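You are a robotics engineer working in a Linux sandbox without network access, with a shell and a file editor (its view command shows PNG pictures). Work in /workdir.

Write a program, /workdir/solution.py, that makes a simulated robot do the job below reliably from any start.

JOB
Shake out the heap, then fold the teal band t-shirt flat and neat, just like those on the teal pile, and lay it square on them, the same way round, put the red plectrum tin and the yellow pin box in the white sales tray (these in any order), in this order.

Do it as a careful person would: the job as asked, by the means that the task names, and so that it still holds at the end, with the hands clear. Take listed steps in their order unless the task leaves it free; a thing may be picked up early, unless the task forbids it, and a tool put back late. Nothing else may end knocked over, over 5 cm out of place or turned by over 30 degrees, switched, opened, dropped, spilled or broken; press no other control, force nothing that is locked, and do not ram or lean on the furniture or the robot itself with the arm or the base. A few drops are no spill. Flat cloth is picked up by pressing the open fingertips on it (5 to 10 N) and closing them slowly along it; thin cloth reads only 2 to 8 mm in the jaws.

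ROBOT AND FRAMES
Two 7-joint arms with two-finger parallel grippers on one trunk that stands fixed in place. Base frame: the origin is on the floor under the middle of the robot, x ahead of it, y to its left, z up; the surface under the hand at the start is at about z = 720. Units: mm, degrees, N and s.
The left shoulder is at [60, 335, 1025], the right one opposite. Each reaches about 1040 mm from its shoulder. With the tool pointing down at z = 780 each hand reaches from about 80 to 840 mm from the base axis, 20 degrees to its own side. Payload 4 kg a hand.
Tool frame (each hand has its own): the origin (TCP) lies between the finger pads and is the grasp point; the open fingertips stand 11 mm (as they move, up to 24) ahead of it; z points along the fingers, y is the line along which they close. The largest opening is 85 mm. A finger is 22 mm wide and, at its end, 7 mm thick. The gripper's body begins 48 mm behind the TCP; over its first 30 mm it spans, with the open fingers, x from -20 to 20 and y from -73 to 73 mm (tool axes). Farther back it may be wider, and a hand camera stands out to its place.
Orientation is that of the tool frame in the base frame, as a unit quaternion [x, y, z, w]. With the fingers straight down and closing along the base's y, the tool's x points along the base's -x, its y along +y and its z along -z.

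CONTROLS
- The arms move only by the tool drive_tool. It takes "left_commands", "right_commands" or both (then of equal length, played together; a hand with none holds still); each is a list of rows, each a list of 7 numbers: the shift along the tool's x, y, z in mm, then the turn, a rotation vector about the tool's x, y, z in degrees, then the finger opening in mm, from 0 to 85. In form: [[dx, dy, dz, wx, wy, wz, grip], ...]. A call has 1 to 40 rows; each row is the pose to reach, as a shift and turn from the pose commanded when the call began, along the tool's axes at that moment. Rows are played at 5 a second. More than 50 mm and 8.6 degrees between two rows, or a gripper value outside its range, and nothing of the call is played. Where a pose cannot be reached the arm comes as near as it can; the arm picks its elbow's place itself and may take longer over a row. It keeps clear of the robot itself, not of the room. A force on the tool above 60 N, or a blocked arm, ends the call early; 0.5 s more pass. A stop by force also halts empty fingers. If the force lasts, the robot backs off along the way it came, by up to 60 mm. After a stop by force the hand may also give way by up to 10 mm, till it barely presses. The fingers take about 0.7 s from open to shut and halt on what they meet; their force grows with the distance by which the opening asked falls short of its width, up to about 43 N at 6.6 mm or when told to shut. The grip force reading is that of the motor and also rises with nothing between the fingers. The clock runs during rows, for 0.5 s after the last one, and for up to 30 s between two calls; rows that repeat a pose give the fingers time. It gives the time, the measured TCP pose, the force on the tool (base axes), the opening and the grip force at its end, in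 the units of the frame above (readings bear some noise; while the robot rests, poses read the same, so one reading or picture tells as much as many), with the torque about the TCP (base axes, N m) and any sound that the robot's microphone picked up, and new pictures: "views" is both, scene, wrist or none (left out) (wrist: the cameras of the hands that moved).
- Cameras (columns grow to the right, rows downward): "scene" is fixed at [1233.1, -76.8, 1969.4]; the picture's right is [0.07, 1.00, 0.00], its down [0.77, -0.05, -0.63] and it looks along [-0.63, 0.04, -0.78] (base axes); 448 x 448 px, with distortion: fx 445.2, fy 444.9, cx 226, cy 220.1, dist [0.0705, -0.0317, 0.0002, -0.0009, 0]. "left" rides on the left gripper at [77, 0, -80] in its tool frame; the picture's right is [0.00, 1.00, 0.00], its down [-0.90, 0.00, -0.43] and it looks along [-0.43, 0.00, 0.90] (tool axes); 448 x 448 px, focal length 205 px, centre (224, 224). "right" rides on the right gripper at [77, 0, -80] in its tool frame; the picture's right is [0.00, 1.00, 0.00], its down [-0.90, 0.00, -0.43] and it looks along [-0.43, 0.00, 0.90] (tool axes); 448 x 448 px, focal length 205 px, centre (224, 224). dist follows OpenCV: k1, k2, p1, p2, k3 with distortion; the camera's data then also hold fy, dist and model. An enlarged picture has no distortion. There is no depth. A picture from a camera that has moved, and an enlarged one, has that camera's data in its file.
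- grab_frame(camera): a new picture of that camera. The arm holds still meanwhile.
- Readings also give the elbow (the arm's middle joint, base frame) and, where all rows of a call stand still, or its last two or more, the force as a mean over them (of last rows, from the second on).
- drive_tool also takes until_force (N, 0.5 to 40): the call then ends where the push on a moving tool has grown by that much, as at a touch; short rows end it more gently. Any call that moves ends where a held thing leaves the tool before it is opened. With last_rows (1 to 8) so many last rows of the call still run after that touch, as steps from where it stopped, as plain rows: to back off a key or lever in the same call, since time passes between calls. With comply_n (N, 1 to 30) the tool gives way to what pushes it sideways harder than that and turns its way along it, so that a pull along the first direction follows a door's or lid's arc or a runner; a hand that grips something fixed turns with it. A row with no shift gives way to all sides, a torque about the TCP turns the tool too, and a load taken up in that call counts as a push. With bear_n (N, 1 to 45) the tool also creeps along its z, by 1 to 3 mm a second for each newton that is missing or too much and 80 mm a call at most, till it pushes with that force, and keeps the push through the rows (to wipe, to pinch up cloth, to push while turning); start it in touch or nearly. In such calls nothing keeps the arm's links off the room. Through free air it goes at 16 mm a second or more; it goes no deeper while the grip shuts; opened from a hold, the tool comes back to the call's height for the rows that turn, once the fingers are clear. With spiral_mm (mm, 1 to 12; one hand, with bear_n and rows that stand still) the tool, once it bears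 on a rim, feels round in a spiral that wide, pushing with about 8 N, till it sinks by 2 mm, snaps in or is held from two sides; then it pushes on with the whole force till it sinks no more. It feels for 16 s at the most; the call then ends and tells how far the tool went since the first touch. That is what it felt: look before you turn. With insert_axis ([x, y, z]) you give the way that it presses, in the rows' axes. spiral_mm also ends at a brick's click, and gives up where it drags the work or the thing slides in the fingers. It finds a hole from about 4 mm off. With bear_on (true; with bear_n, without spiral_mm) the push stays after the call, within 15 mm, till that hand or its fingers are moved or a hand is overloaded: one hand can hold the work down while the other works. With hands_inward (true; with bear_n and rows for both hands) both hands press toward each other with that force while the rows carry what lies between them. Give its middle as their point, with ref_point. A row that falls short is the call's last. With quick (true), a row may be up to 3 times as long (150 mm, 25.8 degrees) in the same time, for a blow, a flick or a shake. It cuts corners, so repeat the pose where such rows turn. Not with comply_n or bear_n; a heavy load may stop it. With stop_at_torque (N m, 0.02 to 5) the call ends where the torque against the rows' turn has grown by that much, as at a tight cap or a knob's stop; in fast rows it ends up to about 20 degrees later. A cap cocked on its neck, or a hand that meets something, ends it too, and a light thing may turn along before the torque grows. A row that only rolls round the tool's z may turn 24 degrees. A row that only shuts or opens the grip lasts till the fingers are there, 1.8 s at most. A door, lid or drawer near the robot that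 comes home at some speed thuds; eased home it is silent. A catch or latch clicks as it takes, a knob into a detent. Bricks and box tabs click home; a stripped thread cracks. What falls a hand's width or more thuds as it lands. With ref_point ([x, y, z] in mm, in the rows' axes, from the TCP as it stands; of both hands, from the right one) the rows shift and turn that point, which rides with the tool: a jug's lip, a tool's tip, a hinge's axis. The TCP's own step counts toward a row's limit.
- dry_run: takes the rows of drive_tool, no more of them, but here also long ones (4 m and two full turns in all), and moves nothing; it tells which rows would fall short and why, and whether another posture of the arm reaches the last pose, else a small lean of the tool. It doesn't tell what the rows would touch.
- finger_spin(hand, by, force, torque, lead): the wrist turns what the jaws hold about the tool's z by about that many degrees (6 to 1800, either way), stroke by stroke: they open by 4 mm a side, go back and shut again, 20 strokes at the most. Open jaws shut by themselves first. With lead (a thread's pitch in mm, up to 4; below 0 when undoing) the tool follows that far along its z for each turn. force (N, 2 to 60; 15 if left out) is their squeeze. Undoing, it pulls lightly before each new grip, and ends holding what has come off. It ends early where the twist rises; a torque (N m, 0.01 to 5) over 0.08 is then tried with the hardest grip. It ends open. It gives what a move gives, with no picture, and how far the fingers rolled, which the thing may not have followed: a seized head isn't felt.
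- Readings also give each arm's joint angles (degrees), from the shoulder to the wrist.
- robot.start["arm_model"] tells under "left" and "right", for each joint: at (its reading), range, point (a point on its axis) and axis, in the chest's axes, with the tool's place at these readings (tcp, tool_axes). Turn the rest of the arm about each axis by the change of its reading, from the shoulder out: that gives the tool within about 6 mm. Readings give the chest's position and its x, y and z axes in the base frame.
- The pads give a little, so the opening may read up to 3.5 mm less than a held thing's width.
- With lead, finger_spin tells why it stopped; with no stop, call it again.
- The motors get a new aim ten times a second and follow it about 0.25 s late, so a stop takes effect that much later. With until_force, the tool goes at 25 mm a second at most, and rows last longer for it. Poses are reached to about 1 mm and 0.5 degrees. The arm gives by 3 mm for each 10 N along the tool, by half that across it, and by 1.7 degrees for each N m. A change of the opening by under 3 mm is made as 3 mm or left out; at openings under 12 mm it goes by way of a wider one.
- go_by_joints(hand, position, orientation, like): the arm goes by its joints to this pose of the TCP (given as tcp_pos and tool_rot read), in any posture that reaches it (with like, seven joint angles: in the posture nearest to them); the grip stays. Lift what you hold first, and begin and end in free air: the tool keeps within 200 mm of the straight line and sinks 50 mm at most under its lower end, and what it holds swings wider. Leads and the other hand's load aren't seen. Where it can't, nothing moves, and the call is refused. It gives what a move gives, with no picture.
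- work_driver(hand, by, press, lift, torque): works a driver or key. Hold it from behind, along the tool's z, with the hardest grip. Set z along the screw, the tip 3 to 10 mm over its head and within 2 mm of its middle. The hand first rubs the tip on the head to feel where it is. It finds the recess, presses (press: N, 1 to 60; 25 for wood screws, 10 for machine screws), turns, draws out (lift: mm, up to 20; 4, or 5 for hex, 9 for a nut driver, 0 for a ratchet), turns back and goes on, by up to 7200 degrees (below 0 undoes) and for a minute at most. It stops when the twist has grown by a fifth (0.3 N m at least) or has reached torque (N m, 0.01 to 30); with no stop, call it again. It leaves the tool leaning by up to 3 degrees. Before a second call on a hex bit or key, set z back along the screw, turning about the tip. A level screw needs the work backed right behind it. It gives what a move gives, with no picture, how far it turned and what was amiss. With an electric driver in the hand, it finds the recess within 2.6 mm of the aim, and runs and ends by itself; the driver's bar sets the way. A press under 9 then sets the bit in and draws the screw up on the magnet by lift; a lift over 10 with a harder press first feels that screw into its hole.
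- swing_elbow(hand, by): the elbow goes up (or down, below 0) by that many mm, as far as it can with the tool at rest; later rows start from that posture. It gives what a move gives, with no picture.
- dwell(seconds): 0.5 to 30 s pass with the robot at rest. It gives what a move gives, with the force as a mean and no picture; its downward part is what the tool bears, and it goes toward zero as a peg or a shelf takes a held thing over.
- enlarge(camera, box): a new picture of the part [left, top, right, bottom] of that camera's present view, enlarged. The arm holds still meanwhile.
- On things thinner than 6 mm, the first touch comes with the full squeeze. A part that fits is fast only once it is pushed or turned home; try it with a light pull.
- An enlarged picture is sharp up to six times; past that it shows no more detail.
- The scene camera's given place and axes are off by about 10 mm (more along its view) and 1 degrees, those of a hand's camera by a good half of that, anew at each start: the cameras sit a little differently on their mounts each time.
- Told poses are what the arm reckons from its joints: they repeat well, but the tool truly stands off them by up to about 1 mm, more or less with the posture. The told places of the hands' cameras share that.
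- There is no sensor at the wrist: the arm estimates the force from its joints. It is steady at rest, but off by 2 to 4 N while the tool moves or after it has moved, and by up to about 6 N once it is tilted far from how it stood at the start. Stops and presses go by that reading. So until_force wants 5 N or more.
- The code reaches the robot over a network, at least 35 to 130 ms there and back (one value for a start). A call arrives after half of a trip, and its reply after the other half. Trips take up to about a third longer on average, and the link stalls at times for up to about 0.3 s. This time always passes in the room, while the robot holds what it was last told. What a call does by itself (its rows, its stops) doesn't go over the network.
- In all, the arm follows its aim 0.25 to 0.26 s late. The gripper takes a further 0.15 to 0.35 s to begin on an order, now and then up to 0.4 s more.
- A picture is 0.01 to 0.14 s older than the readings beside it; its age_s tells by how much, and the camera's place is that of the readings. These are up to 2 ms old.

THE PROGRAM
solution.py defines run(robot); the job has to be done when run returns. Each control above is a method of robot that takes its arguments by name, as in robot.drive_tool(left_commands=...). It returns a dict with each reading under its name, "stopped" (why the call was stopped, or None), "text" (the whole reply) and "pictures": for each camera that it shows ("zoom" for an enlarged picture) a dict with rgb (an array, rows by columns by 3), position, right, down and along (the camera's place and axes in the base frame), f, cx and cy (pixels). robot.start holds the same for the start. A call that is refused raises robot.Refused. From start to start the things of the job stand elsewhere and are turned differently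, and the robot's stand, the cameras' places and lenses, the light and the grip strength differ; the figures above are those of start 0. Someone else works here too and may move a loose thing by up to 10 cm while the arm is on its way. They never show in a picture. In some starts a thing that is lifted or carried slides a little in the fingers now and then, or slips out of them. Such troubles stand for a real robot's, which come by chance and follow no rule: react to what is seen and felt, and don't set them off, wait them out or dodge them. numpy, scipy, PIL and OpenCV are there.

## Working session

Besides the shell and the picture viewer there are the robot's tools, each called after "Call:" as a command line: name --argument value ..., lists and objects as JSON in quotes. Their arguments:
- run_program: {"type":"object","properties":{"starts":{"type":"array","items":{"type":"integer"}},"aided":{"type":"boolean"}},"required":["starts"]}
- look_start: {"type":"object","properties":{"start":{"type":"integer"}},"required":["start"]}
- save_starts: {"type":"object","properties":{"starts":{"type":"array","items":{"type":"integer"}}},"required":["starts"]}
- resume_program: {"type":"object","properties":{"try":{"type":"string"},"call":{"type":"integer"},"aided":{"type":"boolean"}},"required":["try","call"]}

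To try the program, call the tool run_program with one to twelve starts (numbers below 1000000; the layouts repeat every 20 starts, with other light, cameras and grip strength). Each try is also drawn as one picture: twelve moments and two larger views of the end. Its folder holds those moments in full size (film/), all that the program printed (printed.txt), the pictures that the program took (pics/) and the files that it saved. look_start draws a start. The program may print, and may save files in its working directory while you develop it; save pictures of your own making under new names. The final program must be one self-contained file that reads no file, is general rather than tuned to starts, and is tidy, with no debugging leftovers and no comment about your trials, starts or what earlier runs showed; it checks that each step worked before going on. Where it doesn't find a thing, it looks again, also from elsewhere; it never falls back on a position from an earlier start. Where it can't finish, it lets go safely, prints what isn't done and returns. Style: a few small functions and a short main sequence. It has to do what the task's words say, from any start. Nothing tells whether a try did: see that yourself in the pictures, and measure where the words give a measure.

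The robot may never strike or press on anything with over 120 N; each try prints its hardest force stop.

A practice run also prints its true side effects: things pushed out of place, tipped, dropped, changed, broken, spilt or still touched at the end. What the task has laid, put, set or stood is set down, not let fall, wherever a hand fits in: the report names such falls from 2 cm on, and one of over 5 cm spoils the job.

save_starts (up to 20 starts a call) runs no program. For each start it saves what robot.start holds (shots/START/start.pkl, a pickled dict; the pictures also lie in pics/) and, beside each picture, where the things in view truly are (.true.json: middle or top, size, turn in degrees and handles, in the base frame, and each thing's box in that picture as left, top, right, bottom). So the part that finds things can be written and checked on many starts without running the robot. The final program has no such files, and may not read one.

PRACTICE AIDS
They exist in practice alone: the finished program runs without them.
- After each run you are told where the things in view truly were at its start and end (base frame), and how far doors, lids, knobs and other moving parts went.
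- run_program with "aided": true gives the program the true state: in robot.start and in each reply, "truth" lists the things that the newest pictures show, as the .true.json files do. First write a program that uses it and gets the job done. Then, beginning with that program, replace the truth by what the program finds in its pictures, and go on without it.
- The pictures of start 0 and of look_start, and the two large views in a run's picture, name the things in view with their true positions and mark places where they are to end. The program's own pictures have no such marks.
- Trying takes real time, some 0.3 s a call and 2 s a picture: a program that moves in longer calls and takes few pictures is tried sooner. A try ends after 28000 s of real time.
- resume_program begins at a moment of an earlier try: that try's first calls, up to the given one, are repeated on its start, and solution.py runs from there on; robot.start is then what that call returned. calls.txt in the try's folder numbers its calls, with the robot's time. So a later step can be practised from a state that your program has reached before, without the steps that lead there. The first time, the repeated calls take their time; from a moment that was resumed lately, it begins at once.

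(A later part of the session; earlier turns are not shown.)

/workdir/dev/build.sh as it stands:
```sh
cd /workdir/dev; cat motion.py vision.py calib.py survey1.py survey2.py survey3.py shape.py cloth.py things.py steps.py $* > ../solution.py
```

Call:
run_program --starts '[16,36,56,5,1,9]' --aided true

```text
start 16: the program ran to its end; ended at 119 s after 58 calls; force stops 0; side effects: none; picture: runs/049_start16/film.png
truly, at the start (base frame, mm): teal band t-shirt middle [641.0, -167.0, 751.0], its own corners (two of the hem, then the upper outer ends) [[592.0, -214.0, 722.0], [633.0, -171.0, 722.0], [732.0, -217.0, 721.0], [550.0, -148.0, 721.0]], the middle of its top edge [722.0, -106.0, 722.0], 20% lying open; red plectrum tin middle [33.0, -784.0, 758.0], turned -126.0 degrees; tray top [-22.0, -872.0, 752.0], turned -126.0 degrees; yellow pin box middle [75.0, -730.0, 759.0], turned -126.0 degrees; folded teal t-shirt middle [146.0, -918.0, 800.0], turned -126.0 degrees; folded teal t-shirt middle [158.0, -914.0, 779.0], turned -124.0 degrees; white sales tray middle [-22.0, -872.0, 756.0], turned -126.0 degrees; folded teal t-shirt middle [150.0, -916.0, 758.0], turned -127.0 degrees; black merch board middle [110.0, -891.0, 734.0], turned -126.0 degrees
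truly, at the end (base frame, mm): teal band t-shirt middle [641.0, -167.0, 751.0], its own corners (two of the hem, then the upper outer ends) [[592.0, -214.0, 722.0], [633.0, -171.0, 722.0], [732.0, -217.0, 721.0], [550.0, -148.0, 721.0]], the middle of its top edge [722.0, -106.0, 722.0], 20% lying open; red plectrum tin middle [31.0, -772.0, 758.0], turned -128.0 degrees; tray top [-21.0, -842.0, 752.0], turned -128.0 degrees; yellow pin box middle [69.0, -732.0, 759.0], turned -126.0 degrees; folded teal t-shirt middle [136.0, -902.0, 800.0], turned -131.0 degrees; folded teal t-shirt middle [145.0, -904.0, 779.0], turned -131.0 degrees; folded teal t-shirt middle [142.0, -906.0, 758.0], turned -133.0 degrees; white sales tray middle [-21.0, -842.0, 756.0], turned -128.0 degrees; black merch board middle [107.0, -873.0, 734.0], turned -130.0 degrees
truly, parts that move: badge press plunger slides from 0 (shut) to 31 (open) mm: -0 at the start, -0 to -0 on the way, -0 at the end; badge die slide slides from 0 (shut) to 100 (open) mm: 0 at the start, 0 to 0 on the way, 0 at the end
start board [ 116. -895.] -33.8 off home [1. 0.] [([110.0, -891.0, 734.0], -126.0)]
pushed [126. 181.] board [ 227. -727.] -33.8 off home [112. 169.] [([225.0, -718.0, 734.0], -123.0)]
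pushed [140. 193.] board [ 352. -541.] -31.8 off home [237. 354.] [([352.0, -526.0, 734.0], -118.0)]
rest [0. 0.]
pushed [-119. -177.] board [ 231. -703.] -36.8 off home [116. 193.] [([231.0, -693.0, 734.0], -125.0)]
pushed [-116. -193.] board [ 108. -878.] -39.8 off home [-7. 18.] [([107.0, -873.0, 734.0], -130.0)]

start 36: the program ran to its end; ended at 122 s after 63 calls; force stops 0; side effects: none; picture: runs/049_start36/film.png
truly, at the start (base frame, mm): teal band t-shirt middle [641.0, -167.0, 751.0], its own corners (two of the hem, then the upper outer ends) [[592.0, -214.0, 722.0], [633.0, -171.0, 722.0], [732.0, -216.0, 721.0], [551.0, -148.0, 721.0]], the middle of its top edge [722.0, -106.0, 722.0], 20% lying open; red plectrum tin middle [33.0, -784.0, 758.0], turned -126.0 degrees; tray top [-22.0, -872.0, 752.0], turned -126.0 degrees; yellow pin box middle [75.0, -730.0, 759.0], turned -126.0 degrees; folded teal t-shirt middle [146.0, -918.0, 800.0], turned -125.0 degrees; folded teal t-shirt middle [158.0, -914.0, 779.0], turned -124.0 degrees; white sales tray middle [-22.0, -872.0, 756.0], turned -126.0 degrees; folded teal t-shirt middle [151.0, -916.0, 758.0], turned -127.0 degrees; black merch board middle [110.0, -891.0, 734.0], turned -126.0 degrees
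truly, at the end (base frame, mm): teal band t-shirt middle [641.0, -167.0, 751.0], its own corners (two of the hem, then the upper outer ends) [[592.0, -214.0, 722.0], [633.0, -171.0, 722.0], [732.0, -216.0, 721.0], [551.0, -148.0, 721.0]], the middle of its top edge [722.0, -106.0, 722.0], 20% lying open; red plectrum tin middle [32.0, -779.0, 758.0], turned -126.0 degrees; tray top [-21.0, -853.0, 752.0], turned -125.0 degrees; yellow pin box middle [70.0, -736.0, 759.0], turned -125.0 degrees; folded teal t-shirt middle [141.0, -902.0, 800.0], turned -127.0 degrees; folded teal t-shirt middle [152.0, -902.0, 779.0], turned -128.0 degrees; folded teal t-shirt middle [148.0, -904.0, 758.0], turned -129.0 degrees; white sales tray middle [-21.0, -853.0, 756.0], turned -125.0 degrees; black merch board middle [110.0, -876.0, 734.0], turned -127.0 degrees
truly, parts that move: badge press plunger slides from 0 (shut) to 31 (open) mm: -0 at the start, -0 to -0 on the way, -0 at the end; badge die slide slides from 0 (shut) to 100 (open) mm: 0 at the start, 0 to 0 on the way, 0 at the end
start board [ 114. -894.] -33.7 off home [0. 0.] [([110.0, -891.0, 734.0], -126.0)]
pushed [104. 171.] board [ 209. -737.] -33.7 off home [ 95. 157.] [([209.0, -729.0, 734.0], -123.0)]
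pushed [113. 186.] board [ 314. -563.] -32.2 off home [200. 332.] [([316.0, -548.0, 734.0], -120.0)]
rest [0. 0.]
pushed [-100. -166.] board [ 211. -714.] -34.2 off home [ 97. 181.] [([213.0, -705.0, 734.0], -124.0)]
pushed [ -97. -181.] board [ 110. -879.] -35.7 off home [-4. 16.] [([110.0, -876.0, 734.0], -127.0)]

start 56: the program ran to its end; ended at 124 s after 58 calls; force stops 0; side effects: none; picture: runs/049_start56/film.png
truly, at the start (base frame, mm): teal band t-shirt middle [641.0, -167.0, 751.0], its own corners (two of the hem, then the upper outer ends) [[592.0, -214.0, 722.0], [633.0, -171.0, 722.0], [732.0, -217.0, 721.0], [550.0, -148.0, 721.0]], the middle of its top edge [722.0, -106.0, 722.0], 20% lying open; red plectrum tin middle [33.0, -784.0, 758.0], turned -126.0 degrees; tray top [-22.0, -872.0, 752.0], turned -126.0 degrees; yellow pin box middle [75.0, -730.0, 759.0], turned -126.0 degrees; blue lead plug middle [648.0, -441.0, 727.0], turned 137.0 degrees; blue lead plug middle [698.0, -490.0, 727.0], turned -46.0 degrees; red lead plug middle [754.0, -547.0, 727.0], turned -46.0 degrees; red lead plug middle [797.0, -589.0, 727.0], turned 137.0 degrees
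truly, at the end (base frame, mm): teal band t-shirt middle [641.0, -167.0, 751.0], its own corners (two of the hem, then the upper outer ends) [[592.0, -214.0, 722.0], [633.0, -171.0, 722.0], [732.0, -217.0, 721.0], [550.0, -148.0, 721.0]], the middle of its top edge [722.0, -106.0, 722.0], 20% lying open; red plectrum tin middle [31.0, -783.0, 758.0], turned -122.0 degrees; tray top [-18.0, -853.0, 752.0], turned -124.0 degrees; yellow pin box middle [69.0, -739.0, 759.0], turned -121.0 degrees; folded teal t-shirt middle [141.0, -906.0, 800.0], turned -129.0 degrees; folded teal t-shirt middle [152.0, -907.0, 779.0], turned -130.0 degrees; folded teal t-shirt middle [150.0, -908.0, 758.0], turned -131.0 degrees; white sales tray middle [-18.0, -853.0, 756.0], turned -124.0 degrees; black merch board middle [115.0, -877.0, 734.0], turned -127.0 degrees
truly, parts that move: badge press plunger slides from 0 (shut) to 31 (open) mm: -0 at the start, -0 to -0 on the way, -0 at the end; badge die slide slides from 0 (shut) to 100 (open) mm: 0 at the start, 0 to 0 on the way, 0 at the end
start board [ 113. -893.] -33.6 off home [-0.  1.] [([110.0, -891.0, 734.0], -126.0)]
pushed [126. 180.] board [ 226. -725.] -35.1 off home [113. 169.] [([228.0, -717.0, 734.0], -123.0)]
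pushed [140. 192.] board [ 352. -541.] -34.1 off home [239. 352.] [([358.0, -526.0, 734.0], -120.0)]
rest [0. 0.]
pushed [-119. -176.] board [ 234. -706.] -37.1 off home [120. 188.] [([241.0, -697.0, 734.0], -125.0)]
pushed [-120. -188.] board [ 110. -880.] -37.6 off home [-3. 14.] [([115.0, -877.0, 734.0], -127.0)]

start 5: the program ran to its end; ended at 95 s after 53 calls; force stops 0; side effects: none; picture: runs/049_start5/film.png
truly, at the start (base frame, mm): teal band t-shirt middle [669.0, 402.0, 751.0], its own corners (two of the hem, then the upper outer ends) [[669.0, 334.0, 722.0], [667.0, 393.0, 721.0], [768.0, 433.0, 721.0], [593.0, 350.0, 721.0]], the middle of its top edge [681.0, 502.0, 722.0], 21% lying open; red plectrum tin middle [672.0, -451.0, 758.0], turned -93.0 degrees; tray top [674.0, -555.0, 752.0], turned -93.0 degrees; yellow pin box middle [678.0, -383.0, 759.0], turned -93.0 degrees; white sales tray middle [674.0, -555.0, 756.0], turned -93.0 degrees
truly, at the end (base frame, mm): teal band t-shirt middle [669.0, 402.0, 751.0], its own corners (two of the hem, then the upper outer ends) [[669.0, 334.0, 722.0], [667.0, 393.0, 721.0], [768.0, 433.0, 721.0], [593.0, 350.0, 721.0]], the middle of its top edge [681.0, 502.0, 722.0], 21% lying open; red plectrum tin middle [657.0, -451.0, 758.0], turned -90.0 degrees; tray top [663.0, -550.0, 752.0], turned -90.0 degrees; yellow pin box middle [663.0, -385.0, 759.0], turned -91.0 degrees; folded teal t-shirt middle [820.0, -495.0, 800.0], turned -92.0 degrees; folded teal t-shirt middle [826.0, -492.0, 779.0], turned -92.0 degrees; white sales tray middle [663.0, -550.0, 756.0], turned -90.0 degrees; folded teal t-shirt middle [821.0, -498.0, 758.0], turned -94.0 degrees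; black merch board middle [777.0, -489.0, 734.0], turned -92.0 degrees
truly, parts that move: badge die slide slides from 0 (shut) to 100 (open) mm: 0 at the start, 0 to 0 on the way, 0 at the end
start board [ 803. -502.] 2.0 off home [-1. -2.] [([795.0, -498.0, 734.0], -93.0)]
pushed [-68. 188.] board [ 770. -333.] 3.0 off home [-34. 167.] [([761.0, -325.0, 734.0], -89.0)]
pushed [-11.  20.] board [ 767. -323.] 4.0 off home [-36. 177.] [([758.0, -314.0, 734.0], -88.0)]
rest [-14.00804383  37.46698157]
pushed [  36. -177.] board [ 784. -496.] 2.0 off home [-20.   4.] [([777.0, -489.0, 734.0], -92.0)]

start 1: the program ran to its end; ended at 74 s after 44 calls; force stops 0; side effects: none; picture: runs/049_start1/film.png
truly, at the start (base frame, mm): teal band t-shirt middle [663.0, 411.0, 751.0], its own corners (two of the hem, then the upper outer ends) [[666.0, 343.0, 722.0], [661.0, 401.0, 721.0], [761.0, 446.0, 721.0], [589.0, 356.0, 721.0]], the middle of its top edge [671.0, 511.0, 722.0], 20% lying open; red plectrum tin middle [644.0, -385.0, 758.0], turned -101.0 degrees; tray top [632.0, -489.0, 752.0], turned -101.0 degrees; yellow pin box middle [659.0, -319.0, 759.0], turned -101.0 degrees; white sales tray middle [632.0, -489.0, 756.0], turned -101.0 degrees; folded teal t-shirt middle [804.0, -458.0, 800.0], turned -100.0 degrees; black merch board middle [759.0, -449.0, 734.0], turned -101.0 degrees; folded teal t-shirt middle [809.0, -462.0, 779.0], turned -99.0 degrees; folded teal t-shirt middle [802.0, -466.0, 758.0], turned -102.0 degrees
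truly, at the end (base frame, mm): teal band t-shirt middle [663.0, 411.0, 751.0], its own corners (two of the hem, then the upper outer ends) [[666.0, 343.0, 722.0], [661.0, 401.0, 721.0], [761.0, 446.0, 721.0], [589.0, 356.0, 721.0]], the middle of its top edge [671.0, 511.0, 722.0], 20% lying open; red plectrum tin middle [628.0, -371.0, 758.0], turned -103.0 degrees; tray top [614.0, -471.0, 752.0], turned -101.0 degrees; yellow pin box middle [645.0, -309.0, 759.0], turned -102.0 degrees; folded teal t-shirt middle [781.0, -442.0, 800.0], turned -98.0 degrees; folded teal t-shirt middle [787.0, -445.0, 779.0], turned -98.0 degrees; folded teal t-shirt middle [782.0, -451.0, 758.0], turned -100.0 degrees; white sales tray middle [614.0, -471.0, 756.0], turned -101.0 degrees; black merch board middle [739.0, -436.0, 734.0], turned -99.0 degrees
truly, parts that move: badge die slide slides from 0 (shut) to 100 (open) mm: 0 at the start, 0 to 0 on the way, 0 at the end
start board [ 767. -448.] -11.6 off home [-0.  0.] [([759.0, -449.0, 734.0], -101.0)]
pushed [-31. 177.] board [ 750. -290.] -9.1 off home [-16. 158.] [([743.0, -288.0, 734.0], -97.0)]
rest [0. 0.]
pushed [  16. -158.] board [ 744. -435.] -8.6 off home [-22.  14.] [([739.0, -436.0, 734.0], -99.0)]

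start 9: the program ran to its end; ended at 85 s after 50 calls; force stops 0; side effects: none; picture: runs/049_start9/film.png
truly, at the start (base frame, mm): teal band t-shirt middle [371.0, 114.0, 751.0], its own corners (two of the hem, then the upper outer ends) [[374.0, 46.0, 722.0], [369.0, 105.0, 721.0], [469.0, 148.0, 721.0], [297.0, 59.0, 721.0]], the middle of its top edge [380.0, 214.0, 722.0], 20% lying open; red plectrum tin middle [378.0, -721.0, 758.0], turned -74.0 degrees; tray top [414.0, -818.0, 752.0], turned -74.0 degrees; yellow pin box middle [361.0, -654.0, 759.0], turned -74.0 degrees; folded teal t-shirt middle [553.0, -714.0, 800.0], turned -73.0 degrees; folded teal t-shirt middle [558.0, -706.0, 779.0], turned -72.0 degrees; blue lead plug middle [570.0, -53.0, 727.0], turned -178.0 degrees; folded teal t-shirt middle [554.0, -712.0, 758.0], turned -75.0 degrees; black merch board middle [509.0, -726.0, 734.0], turned -74.0 degrees; blue lead plug middle [640.0, -53.0, 727.0], turned -1.0 degrees; white sales tray middle [414.0, -818.0, 756.0], turned -74.0 degrees; blue jack lead middle [606.0, 100.0, 724.0]; red lead plug middle [720.0, -53.0, 727.0], turned -1.0 degrees
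truly, at the end (base frame, mm): teal band t-shirt middle [371.0, 114.0, 751.0], its own corners (two of the hem, then the upper outer ends) [[374.0, 46.0, 722.0], [369.0, 105.0, 721.0], [469.0, 148.0, 721.0], [297.0, 59.0, 721.0]], the middle of its top edge [380.0, 214.0, 722.0], 20% lying open; red plectrum tin middle [373.0, -720.0, 758.0], turned -71.0 degrees; tray top [409.0, -812.0, 752.0], turned -73.0 degrees; yellow pin box middle [358.0, -656.0, 759.0], turned -72.0 degrees; folded teal t-shirt middle [544.0, -711.0, 800.0], turned -74.0 degrees; folded teal t-shirt middle [549.0, -703.0, 779.0], turned -74.0 degrees; folded teal t-shirt middle [547.0, -706.0, 758.0], turned -76.0 degrees; white sales tray middle [409.0, -812.0, 756.0], turned -73.0 degrees; black merch board middle [501.0, -717.0, 734.0], turned -74.0 degrees
start board [ 518. -725.] 17.6 off home [0. 1.] [([509.0, -726.0, 734.0], -74.0)]
pushed [-51. 141.] board [ 472. -603.] 18.6 off home [-46. 122.] [([463.0, -598.0, 734.0], -71.0)]
pushed [-6. 19.] board [ 469. -594.] 18.6 off home [-49. 132.] [([460.0, -587.0, 734.0], -71.0)]
rest [0. 0.]
pushed [  49. -132.] board [ 509. -721.] 16.1 off home [-9.  4.] [([501.0, -717.0, 734.0], -74.0)]
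```

```bash
cd /workdir && sh dev/build.sh && diff solution.py dev/old/cand_049.py && echo same; wc -l solution.py; grep -n "truth\|aided\|open(" solution.py | head
```

```text
same
1430 solution.py
```

```bash
cd /workdir && cat solution.py | head -420
```

```text
from contextlib import suppress
from itertools import combinations, product

import cv2
import numpy as np
from scipy import ndimage, optimize
from scipy.spatial.transform import Rotation

HANDS = ("left", "right")
SIDE = {"left": 1, "right": -1}
OTHER = {"left": "right", "right": "left"}
UPPER_ARM, FOREARM, HAND_LENGTH = 421.0, 314.0, 334.0
TIPS = np.array([0.0, 0.0, 24.0])
LONGEST_REACH = 712.0
TABLE_GUESS = 720.0
EASY_POSTURE = [0, 20, 0, 80, 0, 80, 0]


class Trouble(Exception):
    """A step did not work."""


def unit(v):
    v = np.asarray(v, float)
    return v / max(np.linalg.norm(v), 1e-9)


def heading(degrees):
    return np.array([np.cos(np.radians(degrees)), np.sin(np.radians(degrees))])


def bearing(v):
    return float(np.degrees(np.arctan2(v[1], v[0])))


def wrap(degrees):
    return (degrees + 180.0) % 360.0 - 180.0


def leftward(v):
    return np.array([-v[1], v[0]])


def at(xy, z):
    return np.array([xy[0], xy[1], z], float)


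def tool_rotation(yaw, lean):
    """Fingers down, turned by yaw, then leaning so that they point toward lean (degrees, as a level vector)."""
    return (Rotation.from_rotvec([lean[1], -lean[0], 0], degrees=True)
            * Rotation.from_euler("yz", [180, yaw], degrees=True))


def finger_axis(leans):
    angles = np.linalg.norm(leans, axis=-1, keepdims=True)
    return np.concatenate([np.radians(leans) * np.sinc(angles / 180), -np.cos(np.radians(angles))], axis=-1)


class Pose:
    """The place of the shut fingertips, yaw, lean and opening. What is None is kept; the lean is then chosen by reach."""

    def __init__(self, place=None, yaw=None, lean=None, grip=None, step=110.0):
        self.place, self.yaw, self.lean, self.grip, self.step = place, yaw, lean, grip, step


class Arms:
    """Moves both hands through poses given in the base frame."""

    def __init__(self, robot):
        self.robot, self.reading = robot, dict(robot.start)
        model, pictures = robot.start["arm_model"], robot.start["pictures"]
        self.lens = {h: dict(focal=pictures[h]["f"], middle=np.array([pictures[h]["cx"], pictures[h]["cy"]]),
                             size=len(pictures[h]["rgb"])) for h in HANDS}
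        chest, axes = np.array(self.reading["chest position"]), np.array(self.reading["chest axes"])
        self.shoulder = {h: chest + np.array(model[h]["point"][1]) @ axes for h in HANDS}
        self.grip = {h: 85.0 if self.opening(h) > 15 else 0.0 for h in HANDS}

    def opening(self, hand):
        return self.reading[hand + "_opening"]

    def rotation(self, hand):
        return Rotation.from_quat(self.reading[hand + "_tool_rot"])

    def place(self, hand):
        return self.reading[hand + "_tcp_pos"] + self.rotation(hand).apply(TIPS)

    def outward(self, hand, place):
        return unit(np.asarray(place)[:2] - self.shoulder[hand][:2])

    def pose(self, hand):
        rotation = self.rotation(hand)
        z = rotation.apply([0, 0, 1])
        lean = unit(z[:2]) * np.degrees(np.arccos(np.clip(-z[2], -1, 1)))
        yaw = bearing((rotation.inv() * tool_rotation(0, lean)).apply([1, 0, 0]))
        middle = bearing(self.outward(hand, self.place(hand))) + SIDE[hand] * (180 - self.reading[hand + "_joint angles"][6])
        return Pose(self.place(hand), middle + wrap(yaw - middle), lean, self.grip[hand])

    def easy_yaw(self, hand, place, closing=None):
        """The yaw that has the camera on the far side and, if given, the fingers closing along that level line."""
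        middle = bearing(self.outward(hand, place)) + SIDE[hand] * 180
        return middle if closing is None else middle + (bearing(closing) - 90 - middle + 90) % 180 - 90

    def strain(self, hand, place, leans):
        """How near the arm comes to being folded up or upright, where it winds itself up; not a number if out of reach."""
        axes = finger_axis(leans)
        arm = place - HAND_LENGTH * axes - self.shoulder[hand]
        span = np.linalg.norm(arm, axis=-1)
        at_wrist, at_shoulder = (np.arccos(np.clip((span ** 2 + a ** 2 - b ** 2) / (2 * span * a), -1, 1))
                                 for a, b in ((FOREARM, UPPER_ARM), (UPPER_ARM, FOREARM)))
        bend = np.degrees(np.arccos(np.clip((arm * axes).sum(axis=-1) / span, -1, 1)) - 0.5 * at_wrist)
        rise = np.degrees(np.arcsin(arm[..., 2] / span) + at_shoulder)
        return np.where((280 < span) & (span < LONGEST_REACH) & (bend < 106), np.maximum(0, np.maximum(rise - 75, (340 - span) / 4)), np.nan)

    def least_lean(self, hand, place, way=None, lean=(0, 0), most=100, care=0.0):
        """The lean, with as little added along way as brings place into reach and, with care, eases the arm; else None."""
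        extras = np.arange(-min(most, 30), most + 1)
        leans = lean + np.outer(extras, self.outward(hand, place) if way is None else way)
        costs = np.abs(extras) + care * self.strain(hand, place, leans)
        return None if np.isnan(costs).all() else leans[np.nanargmin(costs)]

    def complete(self, hand, goal, before):
        place = before.place if goal.place is None else np.asarray(goal.place, float)
        lean = before.lean if goal.lean is None and goal.place is None else goal.lean
        wishes = [] if lean is None else [dict(lean=share * np.asarray(lean), most=45) for share in (1, 0.5)]
        leans = (self.least_lean(hand, place, **wish) for wish in [*wishes, dict(care=3)])
        lean = next((found for found in leans if found is not None), None)
        if lean is None:
            raise Trouble(f"the {hand} hand does not reach {place.round()}")
        return Pose(place, before.yaw if goal.yaw is None else goal.yaw, lean,
                    before.grip if goal.grip is None else goal.grip, goal.step)

    def between(self, hand, a, b, share):
        place, lean = a.place + share * (b.place - a.place), a.lean + share * (b.lean - a.lean)
        eased = self.least_lean(hand, place, lean=lean)
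        return Pose(place, a.yaw + share * (b.yaw - a.yaw), lean if eased is None else eased, b.grip)

    def paths(self, goals, turn=20.0):
        """Each hand's way through its list of poses, row by row, both in step."""
        now = {h: self.pose(h) for h in goals}
        paths = {h: [] for h in goals}
        for k in range(max(map(len, goals.values()))):
            aim = {h: self.complete(h, g[k] if k < len(g) else Pose(), now[h]) for h, g in goals.items()}
            count = int(np.ceil(max(max(np.linalg.norm(aim[h].place - now[h].place) / aim[h].step, 1,
                                        np.hypot(aim[h].yaw - now[h].yaw, np.linalg.norm(aim[h].lean - now[h].lean)) / turn)
                                    for h in goals)))
            for h in goals:
                paths[h] += [self.between(h, now[h], aim[h], (i + 1) / count) for i in range(count)]
            now = aim
        return paths

    def rows(self, hand, path):
        back, origin = self.rotation(hand).inv(), self.reading[hand + "_tcp_pos"]
        return [[*back.apply(p.place - TIPS[2] * finger_axis(p.lean) - origin).tolist(),
                 *(back * tool_rotation(p.yaw, p.lean)).as_rotvec(degrees=True).tolist(), float(p.grip)] for p in path]

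    def move(self, goals):
        paths = self.paths(goals)
        self.play(paths, quick=True)
        self.arrive({h: path[-1] for h, path in paths.items()})

    def arrive(self, ends):
        """Where hands are off their end poses, lets them come to rest and then makes up for the remainder."""
        def gap():
            return max(np.linalg.norm(self.place(h) - end.place) for h, end in ends.items())

        if gap() > 8:
            self.play({h: [self.pose(h)] for h in ends}, quick=True)
        if 8 < gap() < 60:
            self.play({h: [end] for h, end in ends.items()}, quick=True)
        if gap() > 15:
            raise Trouble(f"a hand stopped {gap():.0f} mm short")

    def play(self, paths, **options):
        for first in range(0, max(map(len, paths.values())), 40):
            parts = {h: path[first:first + 40] for h, path in paths.items()}
            self.grip.update({h: part[-1].grip for h, part in parts.items()})
            reply = self.call("drive_tool", views="none", **{h + "_commands": self.rows(h, part) for h, part in parts.items()}, **options)
            if reply["stopped"] and "until_force" not in options:
                raise Trouble(reply["stopped"])
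        return reply

    def call(self, control, **arguments):
        try:
            reply = getattr(self.robot, control)(**arguments)
        except self.robot.Refused as refusal:
            raise Trouble(f"the robot refused: {refusal}") from refusal
        self.reading.update(reply)
        return reply

    def twisted(self, hand):
        joints = self.reading[hand + "_joint angles"]
        return max(abs(joints[k]) for k in (0, 2, 4)) > 105 or min(joints[1], joints[5]) < -25

    def untwist(self, hand, pose):
        """Goes to the pose by the joints, into an easy posture."""
        rotation = tool_rotation(pose.yaw, self.least_lean(hand, pose.place))
        self.call("go_by_joints", hand=hand, position=(pose.place - rotation.apply(TIPS)).tolist(),
                  orientation=rotation.as_quat().tolist(), like=EASY_POSTURE)


# ---------------------------------------------------------------- pictures

CAMERA_IN_TOOL = np.array([77.0, 0.0, -80.0]) - TIPS
CAMERA_AXES_IN_TOOL = np.array([[0, 1, 0], [-0.9026, 0, -0.4305], [-0.4305, 0, 0.9026]])
CELL = 2.0


class View:
    """A picture with its camera. The mount's error (shift in mm, turn in degrees, tool axes) is taken out."""

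    def __init__(self, picture, hand=None, tool=None, mount=np.zeros(6)):
        self.picture, self.rgb, self.hand, self.tool = picture, picture["rgb"], hand, tool
        self.focal, self.middle = picture["f"], np.array([picture["cx"], picture["cy"]]) - 0.5
        self.correct(mount)

    def correct(self, mount):
        self.origin = np.array(self.picture["position"], float)
        self.axes = np.array([self.picture[k] for k in ("right", "down", "along")], float)
        if self.tool is not None:
            self.origin = self.origin + self.tool.apply(mount[:3])
            self.axes = Rotation.from_rotvec(self.tool.apply(mount[3:]), degrees=True).apply(self.axes)

    def pixels(self, points):
        seen = (points - self.origin) @ self.axes.T
        return self.middle + self.focal * seen[..., :2] / np.maximum(seen[..., 2:], 1e-3)

    def rays(self, pixels):
        flat = (np.asarray(pixels, float) - self.middle) / self.focal
        return np.concatenate([flat, np.ones_like(flat[..., :1])], axis=-1) @ self.axes

    def on_level(self, pixels, z):
        rays = self.rays(pixels)
        return self.origin[:2] + rays[..., :2] * (z - self.origin[2]) / rays[..., 2:]

    def from_above(self, grid, z):
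        """The picture laid on the grid at height z, and where it is neither cut off nor hidden by the fingers."""
        points = np.dstack([grid.points, np.full(grid.points.shape[:2], z)]).astype(np.float32)
        pixels = self.pixels(points).astype(np.float32)
        shown = ((pixels > 0) & (pixels < np.array(self.rgb.shape[1::-1]) - 1)).all(axis=-1)
        if self.tool is not None:
            right, down, along = np.moveaxis((points - self.origin) @ self.tool.apply(CAMERA_AXES_IN_TOOL).T, -1, 0)
            shown &= (down < 0.1 * along) | ((np.abs(right) < 0.25 * along) & (down < 0.6 * along))
        return cv2.remap(self.rgb, pixels, None, cv2.INTER_LINEAR), shown


class Grid:
    """A square of level cells; rows run along ahead, columns to its left."""

    def __init__(self, middle, half, ahead=(1.0, 0.0), cell=CELL):
        self.cell, self.axes = cell, np.array([ahead, leftward(ahead)], float)
        self.corner = np.asarray(middle, float)[:2] - half * self.axes.sum(axis=0)
        self.points = self.place(np.moveaxis(np.indices((int(2 * half / cell),) * 2), 0, -1))

    def place(self, cells):
        return self.corner + np.asarray(cells) * self.cell @ self.axes

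    def cells(self, places):
        return (np.asarray(places) - self.corner) @ self.axes.T / self.cell


def channels(rgb):
    return np.moveaxis(cv2.GaussianBlur(rgb, (3, 3), 0.7).astype(np.float32), -1, 0)


def is_teal(rgb):
    r, g, b = channels(rgb)
    return (g - r > 0.1 * (g + r) + 3) & (b < 1.3 * g) & (b > 0.6 * g)


def is_wood(rgb):
    r, g, b = channels(rgb)
    return (r - b > 0.12 * (r + b)) & (r > 0.95 * g) & (g > 0.52 * r) & (b > 0.22 * r) & (r > 45)


def disc(radius):
    return cv2.getStructuringElement(cv2.MORPH_ELLIPSE, (2 * int(radius) + 1,) * 2)


def morph(mask, how, radius):
    return cv2.morphologyEx(mask.astype(np.uint8), how, disc(radius)) > 0


def blobs(mask, least):
    """The connected parts with at least so many cells, holes filled, the largest first."""
    count, labels, stats, _ = cv2.connectedComponentsWithStats(mask.astype(np.uint8))
    order = [i for i in np.argsort(-stats[:, cv2.CC_STAT_AREA]) if i and stats[i, cv2.CC_STAT_AREA] >= least]
    return [ndimage.binary_fill_holes(labels == i) for i in order]


class Eyes:
    """Aims the hand cameras and takes their pictures."""

    def __init__(self, arms):
        self.arms, self.mount = arms, {h: np.zeros(6) for h in HANDS}

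    def view(self, hand, picture):
        return View(picture, hand, self.arms.rotation(hand), self.mount[hand])

    def whole(self, hand):
        return self.view(hand, self.arms.call("grab_frame", camera=hand)["pictures"][hand])

    def close_up(self, hand, target, radius):
        tool = self.arms.rotation(hand)
        rim = np.array([target + at(radius * heading(a), 0) for a in range(0, 360, 30)])
        seen = tool.inv().apply(rim - self.arms.place(hand)) - CAMERA_IN_TOOL
        seen = seen @ CAMERA_AXES_IN_TOOL.T
        lens = self.arms.lens[hand]
        pixels = lens["middle"] + lens["focal"] * seen[:, :2] / np.maximum(seen[:, 2:], 1)
        side = int(np.clip(np.ptp(pixels, axis=0).max(), lens["size"] / 6, lens["size"]))
        corner = np.clip((pixels.min(axis=0) + pixels.max(axis=0) - side) / 2, 0, lens["size"] - side).astype(int)
        reply = self.arms.call("enlarge", camera=hand, box=[*corner.tolist(), *(corner + side).tolist()])
        return self.view(hand, reply["pictures"]["zoom"])

    def aim(self, hand, target, offset, yaw):
        """The pose with the camera at target + offset, or as near as the arm gets, looking at target."""
        camera = target + np.asarray(offset, float)
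        inward, best, least = -at(self.arms.outward(hand, camera), 0), None, np.inf
        for back, up in sorted(product(range(-160, 500, 20), range(-100, 201, 20)), key=lambda s: np.hypot(*s)):
            if np.hypot(back, up) > least:
                break
            spot = camera + back * inward + [0, 0, up]
            sight = unit(target - spot)
            lean = unit(sight[:2]) * np.degrees(np.arccos(-sight[2])) - 7 * heading(yaw)
            place = spot - tool_rotation(yaw, lean).apply(CAMERA_IN_TOOL)
            if (cost := np.hypot(back, up) + 6 * self.arms.strain(hand, place, lean)) < least:
                best, least = Pose(place, yaw, lean, 85), cost
        if best is None:
            raise Trouble(f"the {hand} camera cannot be aimed at {target.round()}")
        return best


def shared_marks(first, second, grid, z):
    """Pixels of the same marks in two views, and for those on bare wood the direction across its grain (else zero)."""
    maps, usable, wood = [], True, True
    for view in (first, second):
        rgb, shown = view.from_above(grid, z)
        tone = np.log(channels(rgb).sum(axis=0) + 20)
        maps.append(np.clip(128 + 500 * (tone - cv2.GaussianBlur(tone, (0, 0), 8)), 0, 255).astype(np.uint8))
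        usable, wood = usable & morph(shown, cv2.MORPH_ERODE, 10), wood & morph(is_wood(rgb), cv2.MORPH_ERODE, 10)
    marks = cv2.goodFeaturesToTrack(maps[0], 300, 0.001, 12, mask=usable.astype(np.uint8), blockSize=9)
    if marks is None:
        return np.zeros((3, 0, 2))
    there, found, _ = cv2.calcOpticalFlowPyrLK(*maps, marks, None, winSize=(21, 21))
    back = cv2.calcOpticalFlowPyrLK(*maps[::-1], there, None, winSize=(21, 21))[0]
    marks, there, back = (cells[:, 0, ::-1] for cells in (marks, there, back))
    index = tuple(marks.astype(int).T)
    across = wood[index][:, None] * cv2.cornerEigenValsAndVecs(maps[0], 21, 5)[index][:, [3, 2]]
    good = (found[:, 0] > 0) & (np.linalg.norm(back - marks, axis=1) < 0.3)
    good &= np.abs(((there - marks) * across).sum(axis=1)) * grid.cell < 26
    places = [np.insert(grid.place(cells[good]), 2, z, axis=1) for cells in (marks, there)]
    return first.pixels(places[0]), second.pixels(places[1]), across[good] @ grid.axes


def mount_errors(pairs, table):
    """The errors of both camera mounts that make the rays to shared marks meet, those on wood at the table."""
    def misfit(errors, slack):
        mounts, gaps = dict(zip(HANDS, errors.reshape(2, 6))), [errors / likely]
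        for first, second, here, there, across in pairs:
            for view in (first, second):
                view.correct(mounts[view.hand])
            apart = ((first.on_level(here, table) - second.on_level(there, table)) * across).sum(axis=1)
            normal = np.cross(first.rays(here), second.rays(there))
            skew = normal @ (second.origin - first.origin) / np.linalg.norm(normal, axis=1)
            gaps.append(np.arctan(np.where(across.any(axis=1), apart, skew) / slack))
        return np.concatenate(gaps)

    errors, likely = np.zeros(12), np.tile([5, 5, 5, 0.5, 0.5, 0.5], 2)
    for slack in (10, 4, 2):
        errors = optimize.least_squares(misfit, errors, args=(slack,), max_nfev=12).x
    return dict(zip(HANDS, errors.reshape(2, 6)))


def teal_things(views, table):
    """Rough places of the heap (teal with bare table round it) and the pile (teal with a board round it)."""
    grid, found = Grid((300, 0), 1200, cell=6), []
    for view in views:
        rgb, shown = view.from_above(grid, table + 55)
        wood = is_wood(rgb)
        for blob in blobs(morph(is_teal(rgb) & shown, cv2.MORPH_CLOSE, 1), 9000 / 36):
            ring = morph(blob, cv2.MORPH_DILATE, 6) & ~morph(blob, cv2.MORPH_DILATE, 1) & shown
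            around = morph(blob, cv2.MORPH_DILATE, 25) & ~blob & shown
            if wood[around].mean() > 0.3:
                found.append((wood[ring].mean(), grid.points[blob].mean(axis=0)))
    bare, heap = max(found, key=lambda f: f[0], default=(0, None))
    piles = [place for share, place in found if share < 0.6 and np.linalg.norm(place - heap) > 300]
    return (heap, np.median(piles, axis=0)) if bare > 0.6 and piles else None


def near_edge(views, heap, pile, table):
    """The direction into the table and the point of its near edge before the gap between heap and pile."""
    middle = (heap + pile) / 2
    grid = Grid(middle, 360, leftward(unit(pile - heap)) * np.sign(leftward(pile - heap) @ middle), 3)
    step, count = 0, 0
    for view in views:
        rgb, shown = view.from_above(grid, table)
        r, g, b = np.log(channels(rgb) + 6)
        shown = morph(shown & ~is_teal(rgb), cv2.MORPH_ERODE, 3)
        step, count = step + shown * np.clip(np.gradient(2 * r - b, axis=0), -0.1, 0.1), count + shown
    offsets, lines = grid.points - middle, []
    for turn in np.arange(-25, 25, 0.5):
        ahead = heading(bearing(grid.axes[0]) + turn)
        gap = np.abs(offsets @ leftward(ahead)) < 250
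        rows = np.clip(offsets[gap] @ ahead / -3, 0, 120).astype(int)
        rise = np.bincount(rows, step[gap], 121) / (np.bincount(rows, count[gap], 121) + 60)
        lines += [(rise[row], -3 * (row + 0.5), ahead) for row in range(1, 120)]
    strongest = max(line[0] for line in lines)
    first = max(depth for rise, depth, _ in lines if rise > 0.6 * strongest)
    _, depth, ahead = max((line for line in lines if line[1] > first - 20), key=lambda line: line[0])
    return ahead, middle + depth * ahead


def things_on_table(views, grid, table, bare):
    """The cells that more of the views than not show in another colour than the bare place has."""
    votes = 0
    for view in views:
        rgb, shown = view.from_above(grid, table)
        r, g, b = np.log(channels(rgb) + 4)
        sample = shown & (np.linalg.norm(grid.points - bare, axis=-1) < 120)
        if sample.any():
            warm, green = r - b, g - 0.62 * r - 0.38 * b
```

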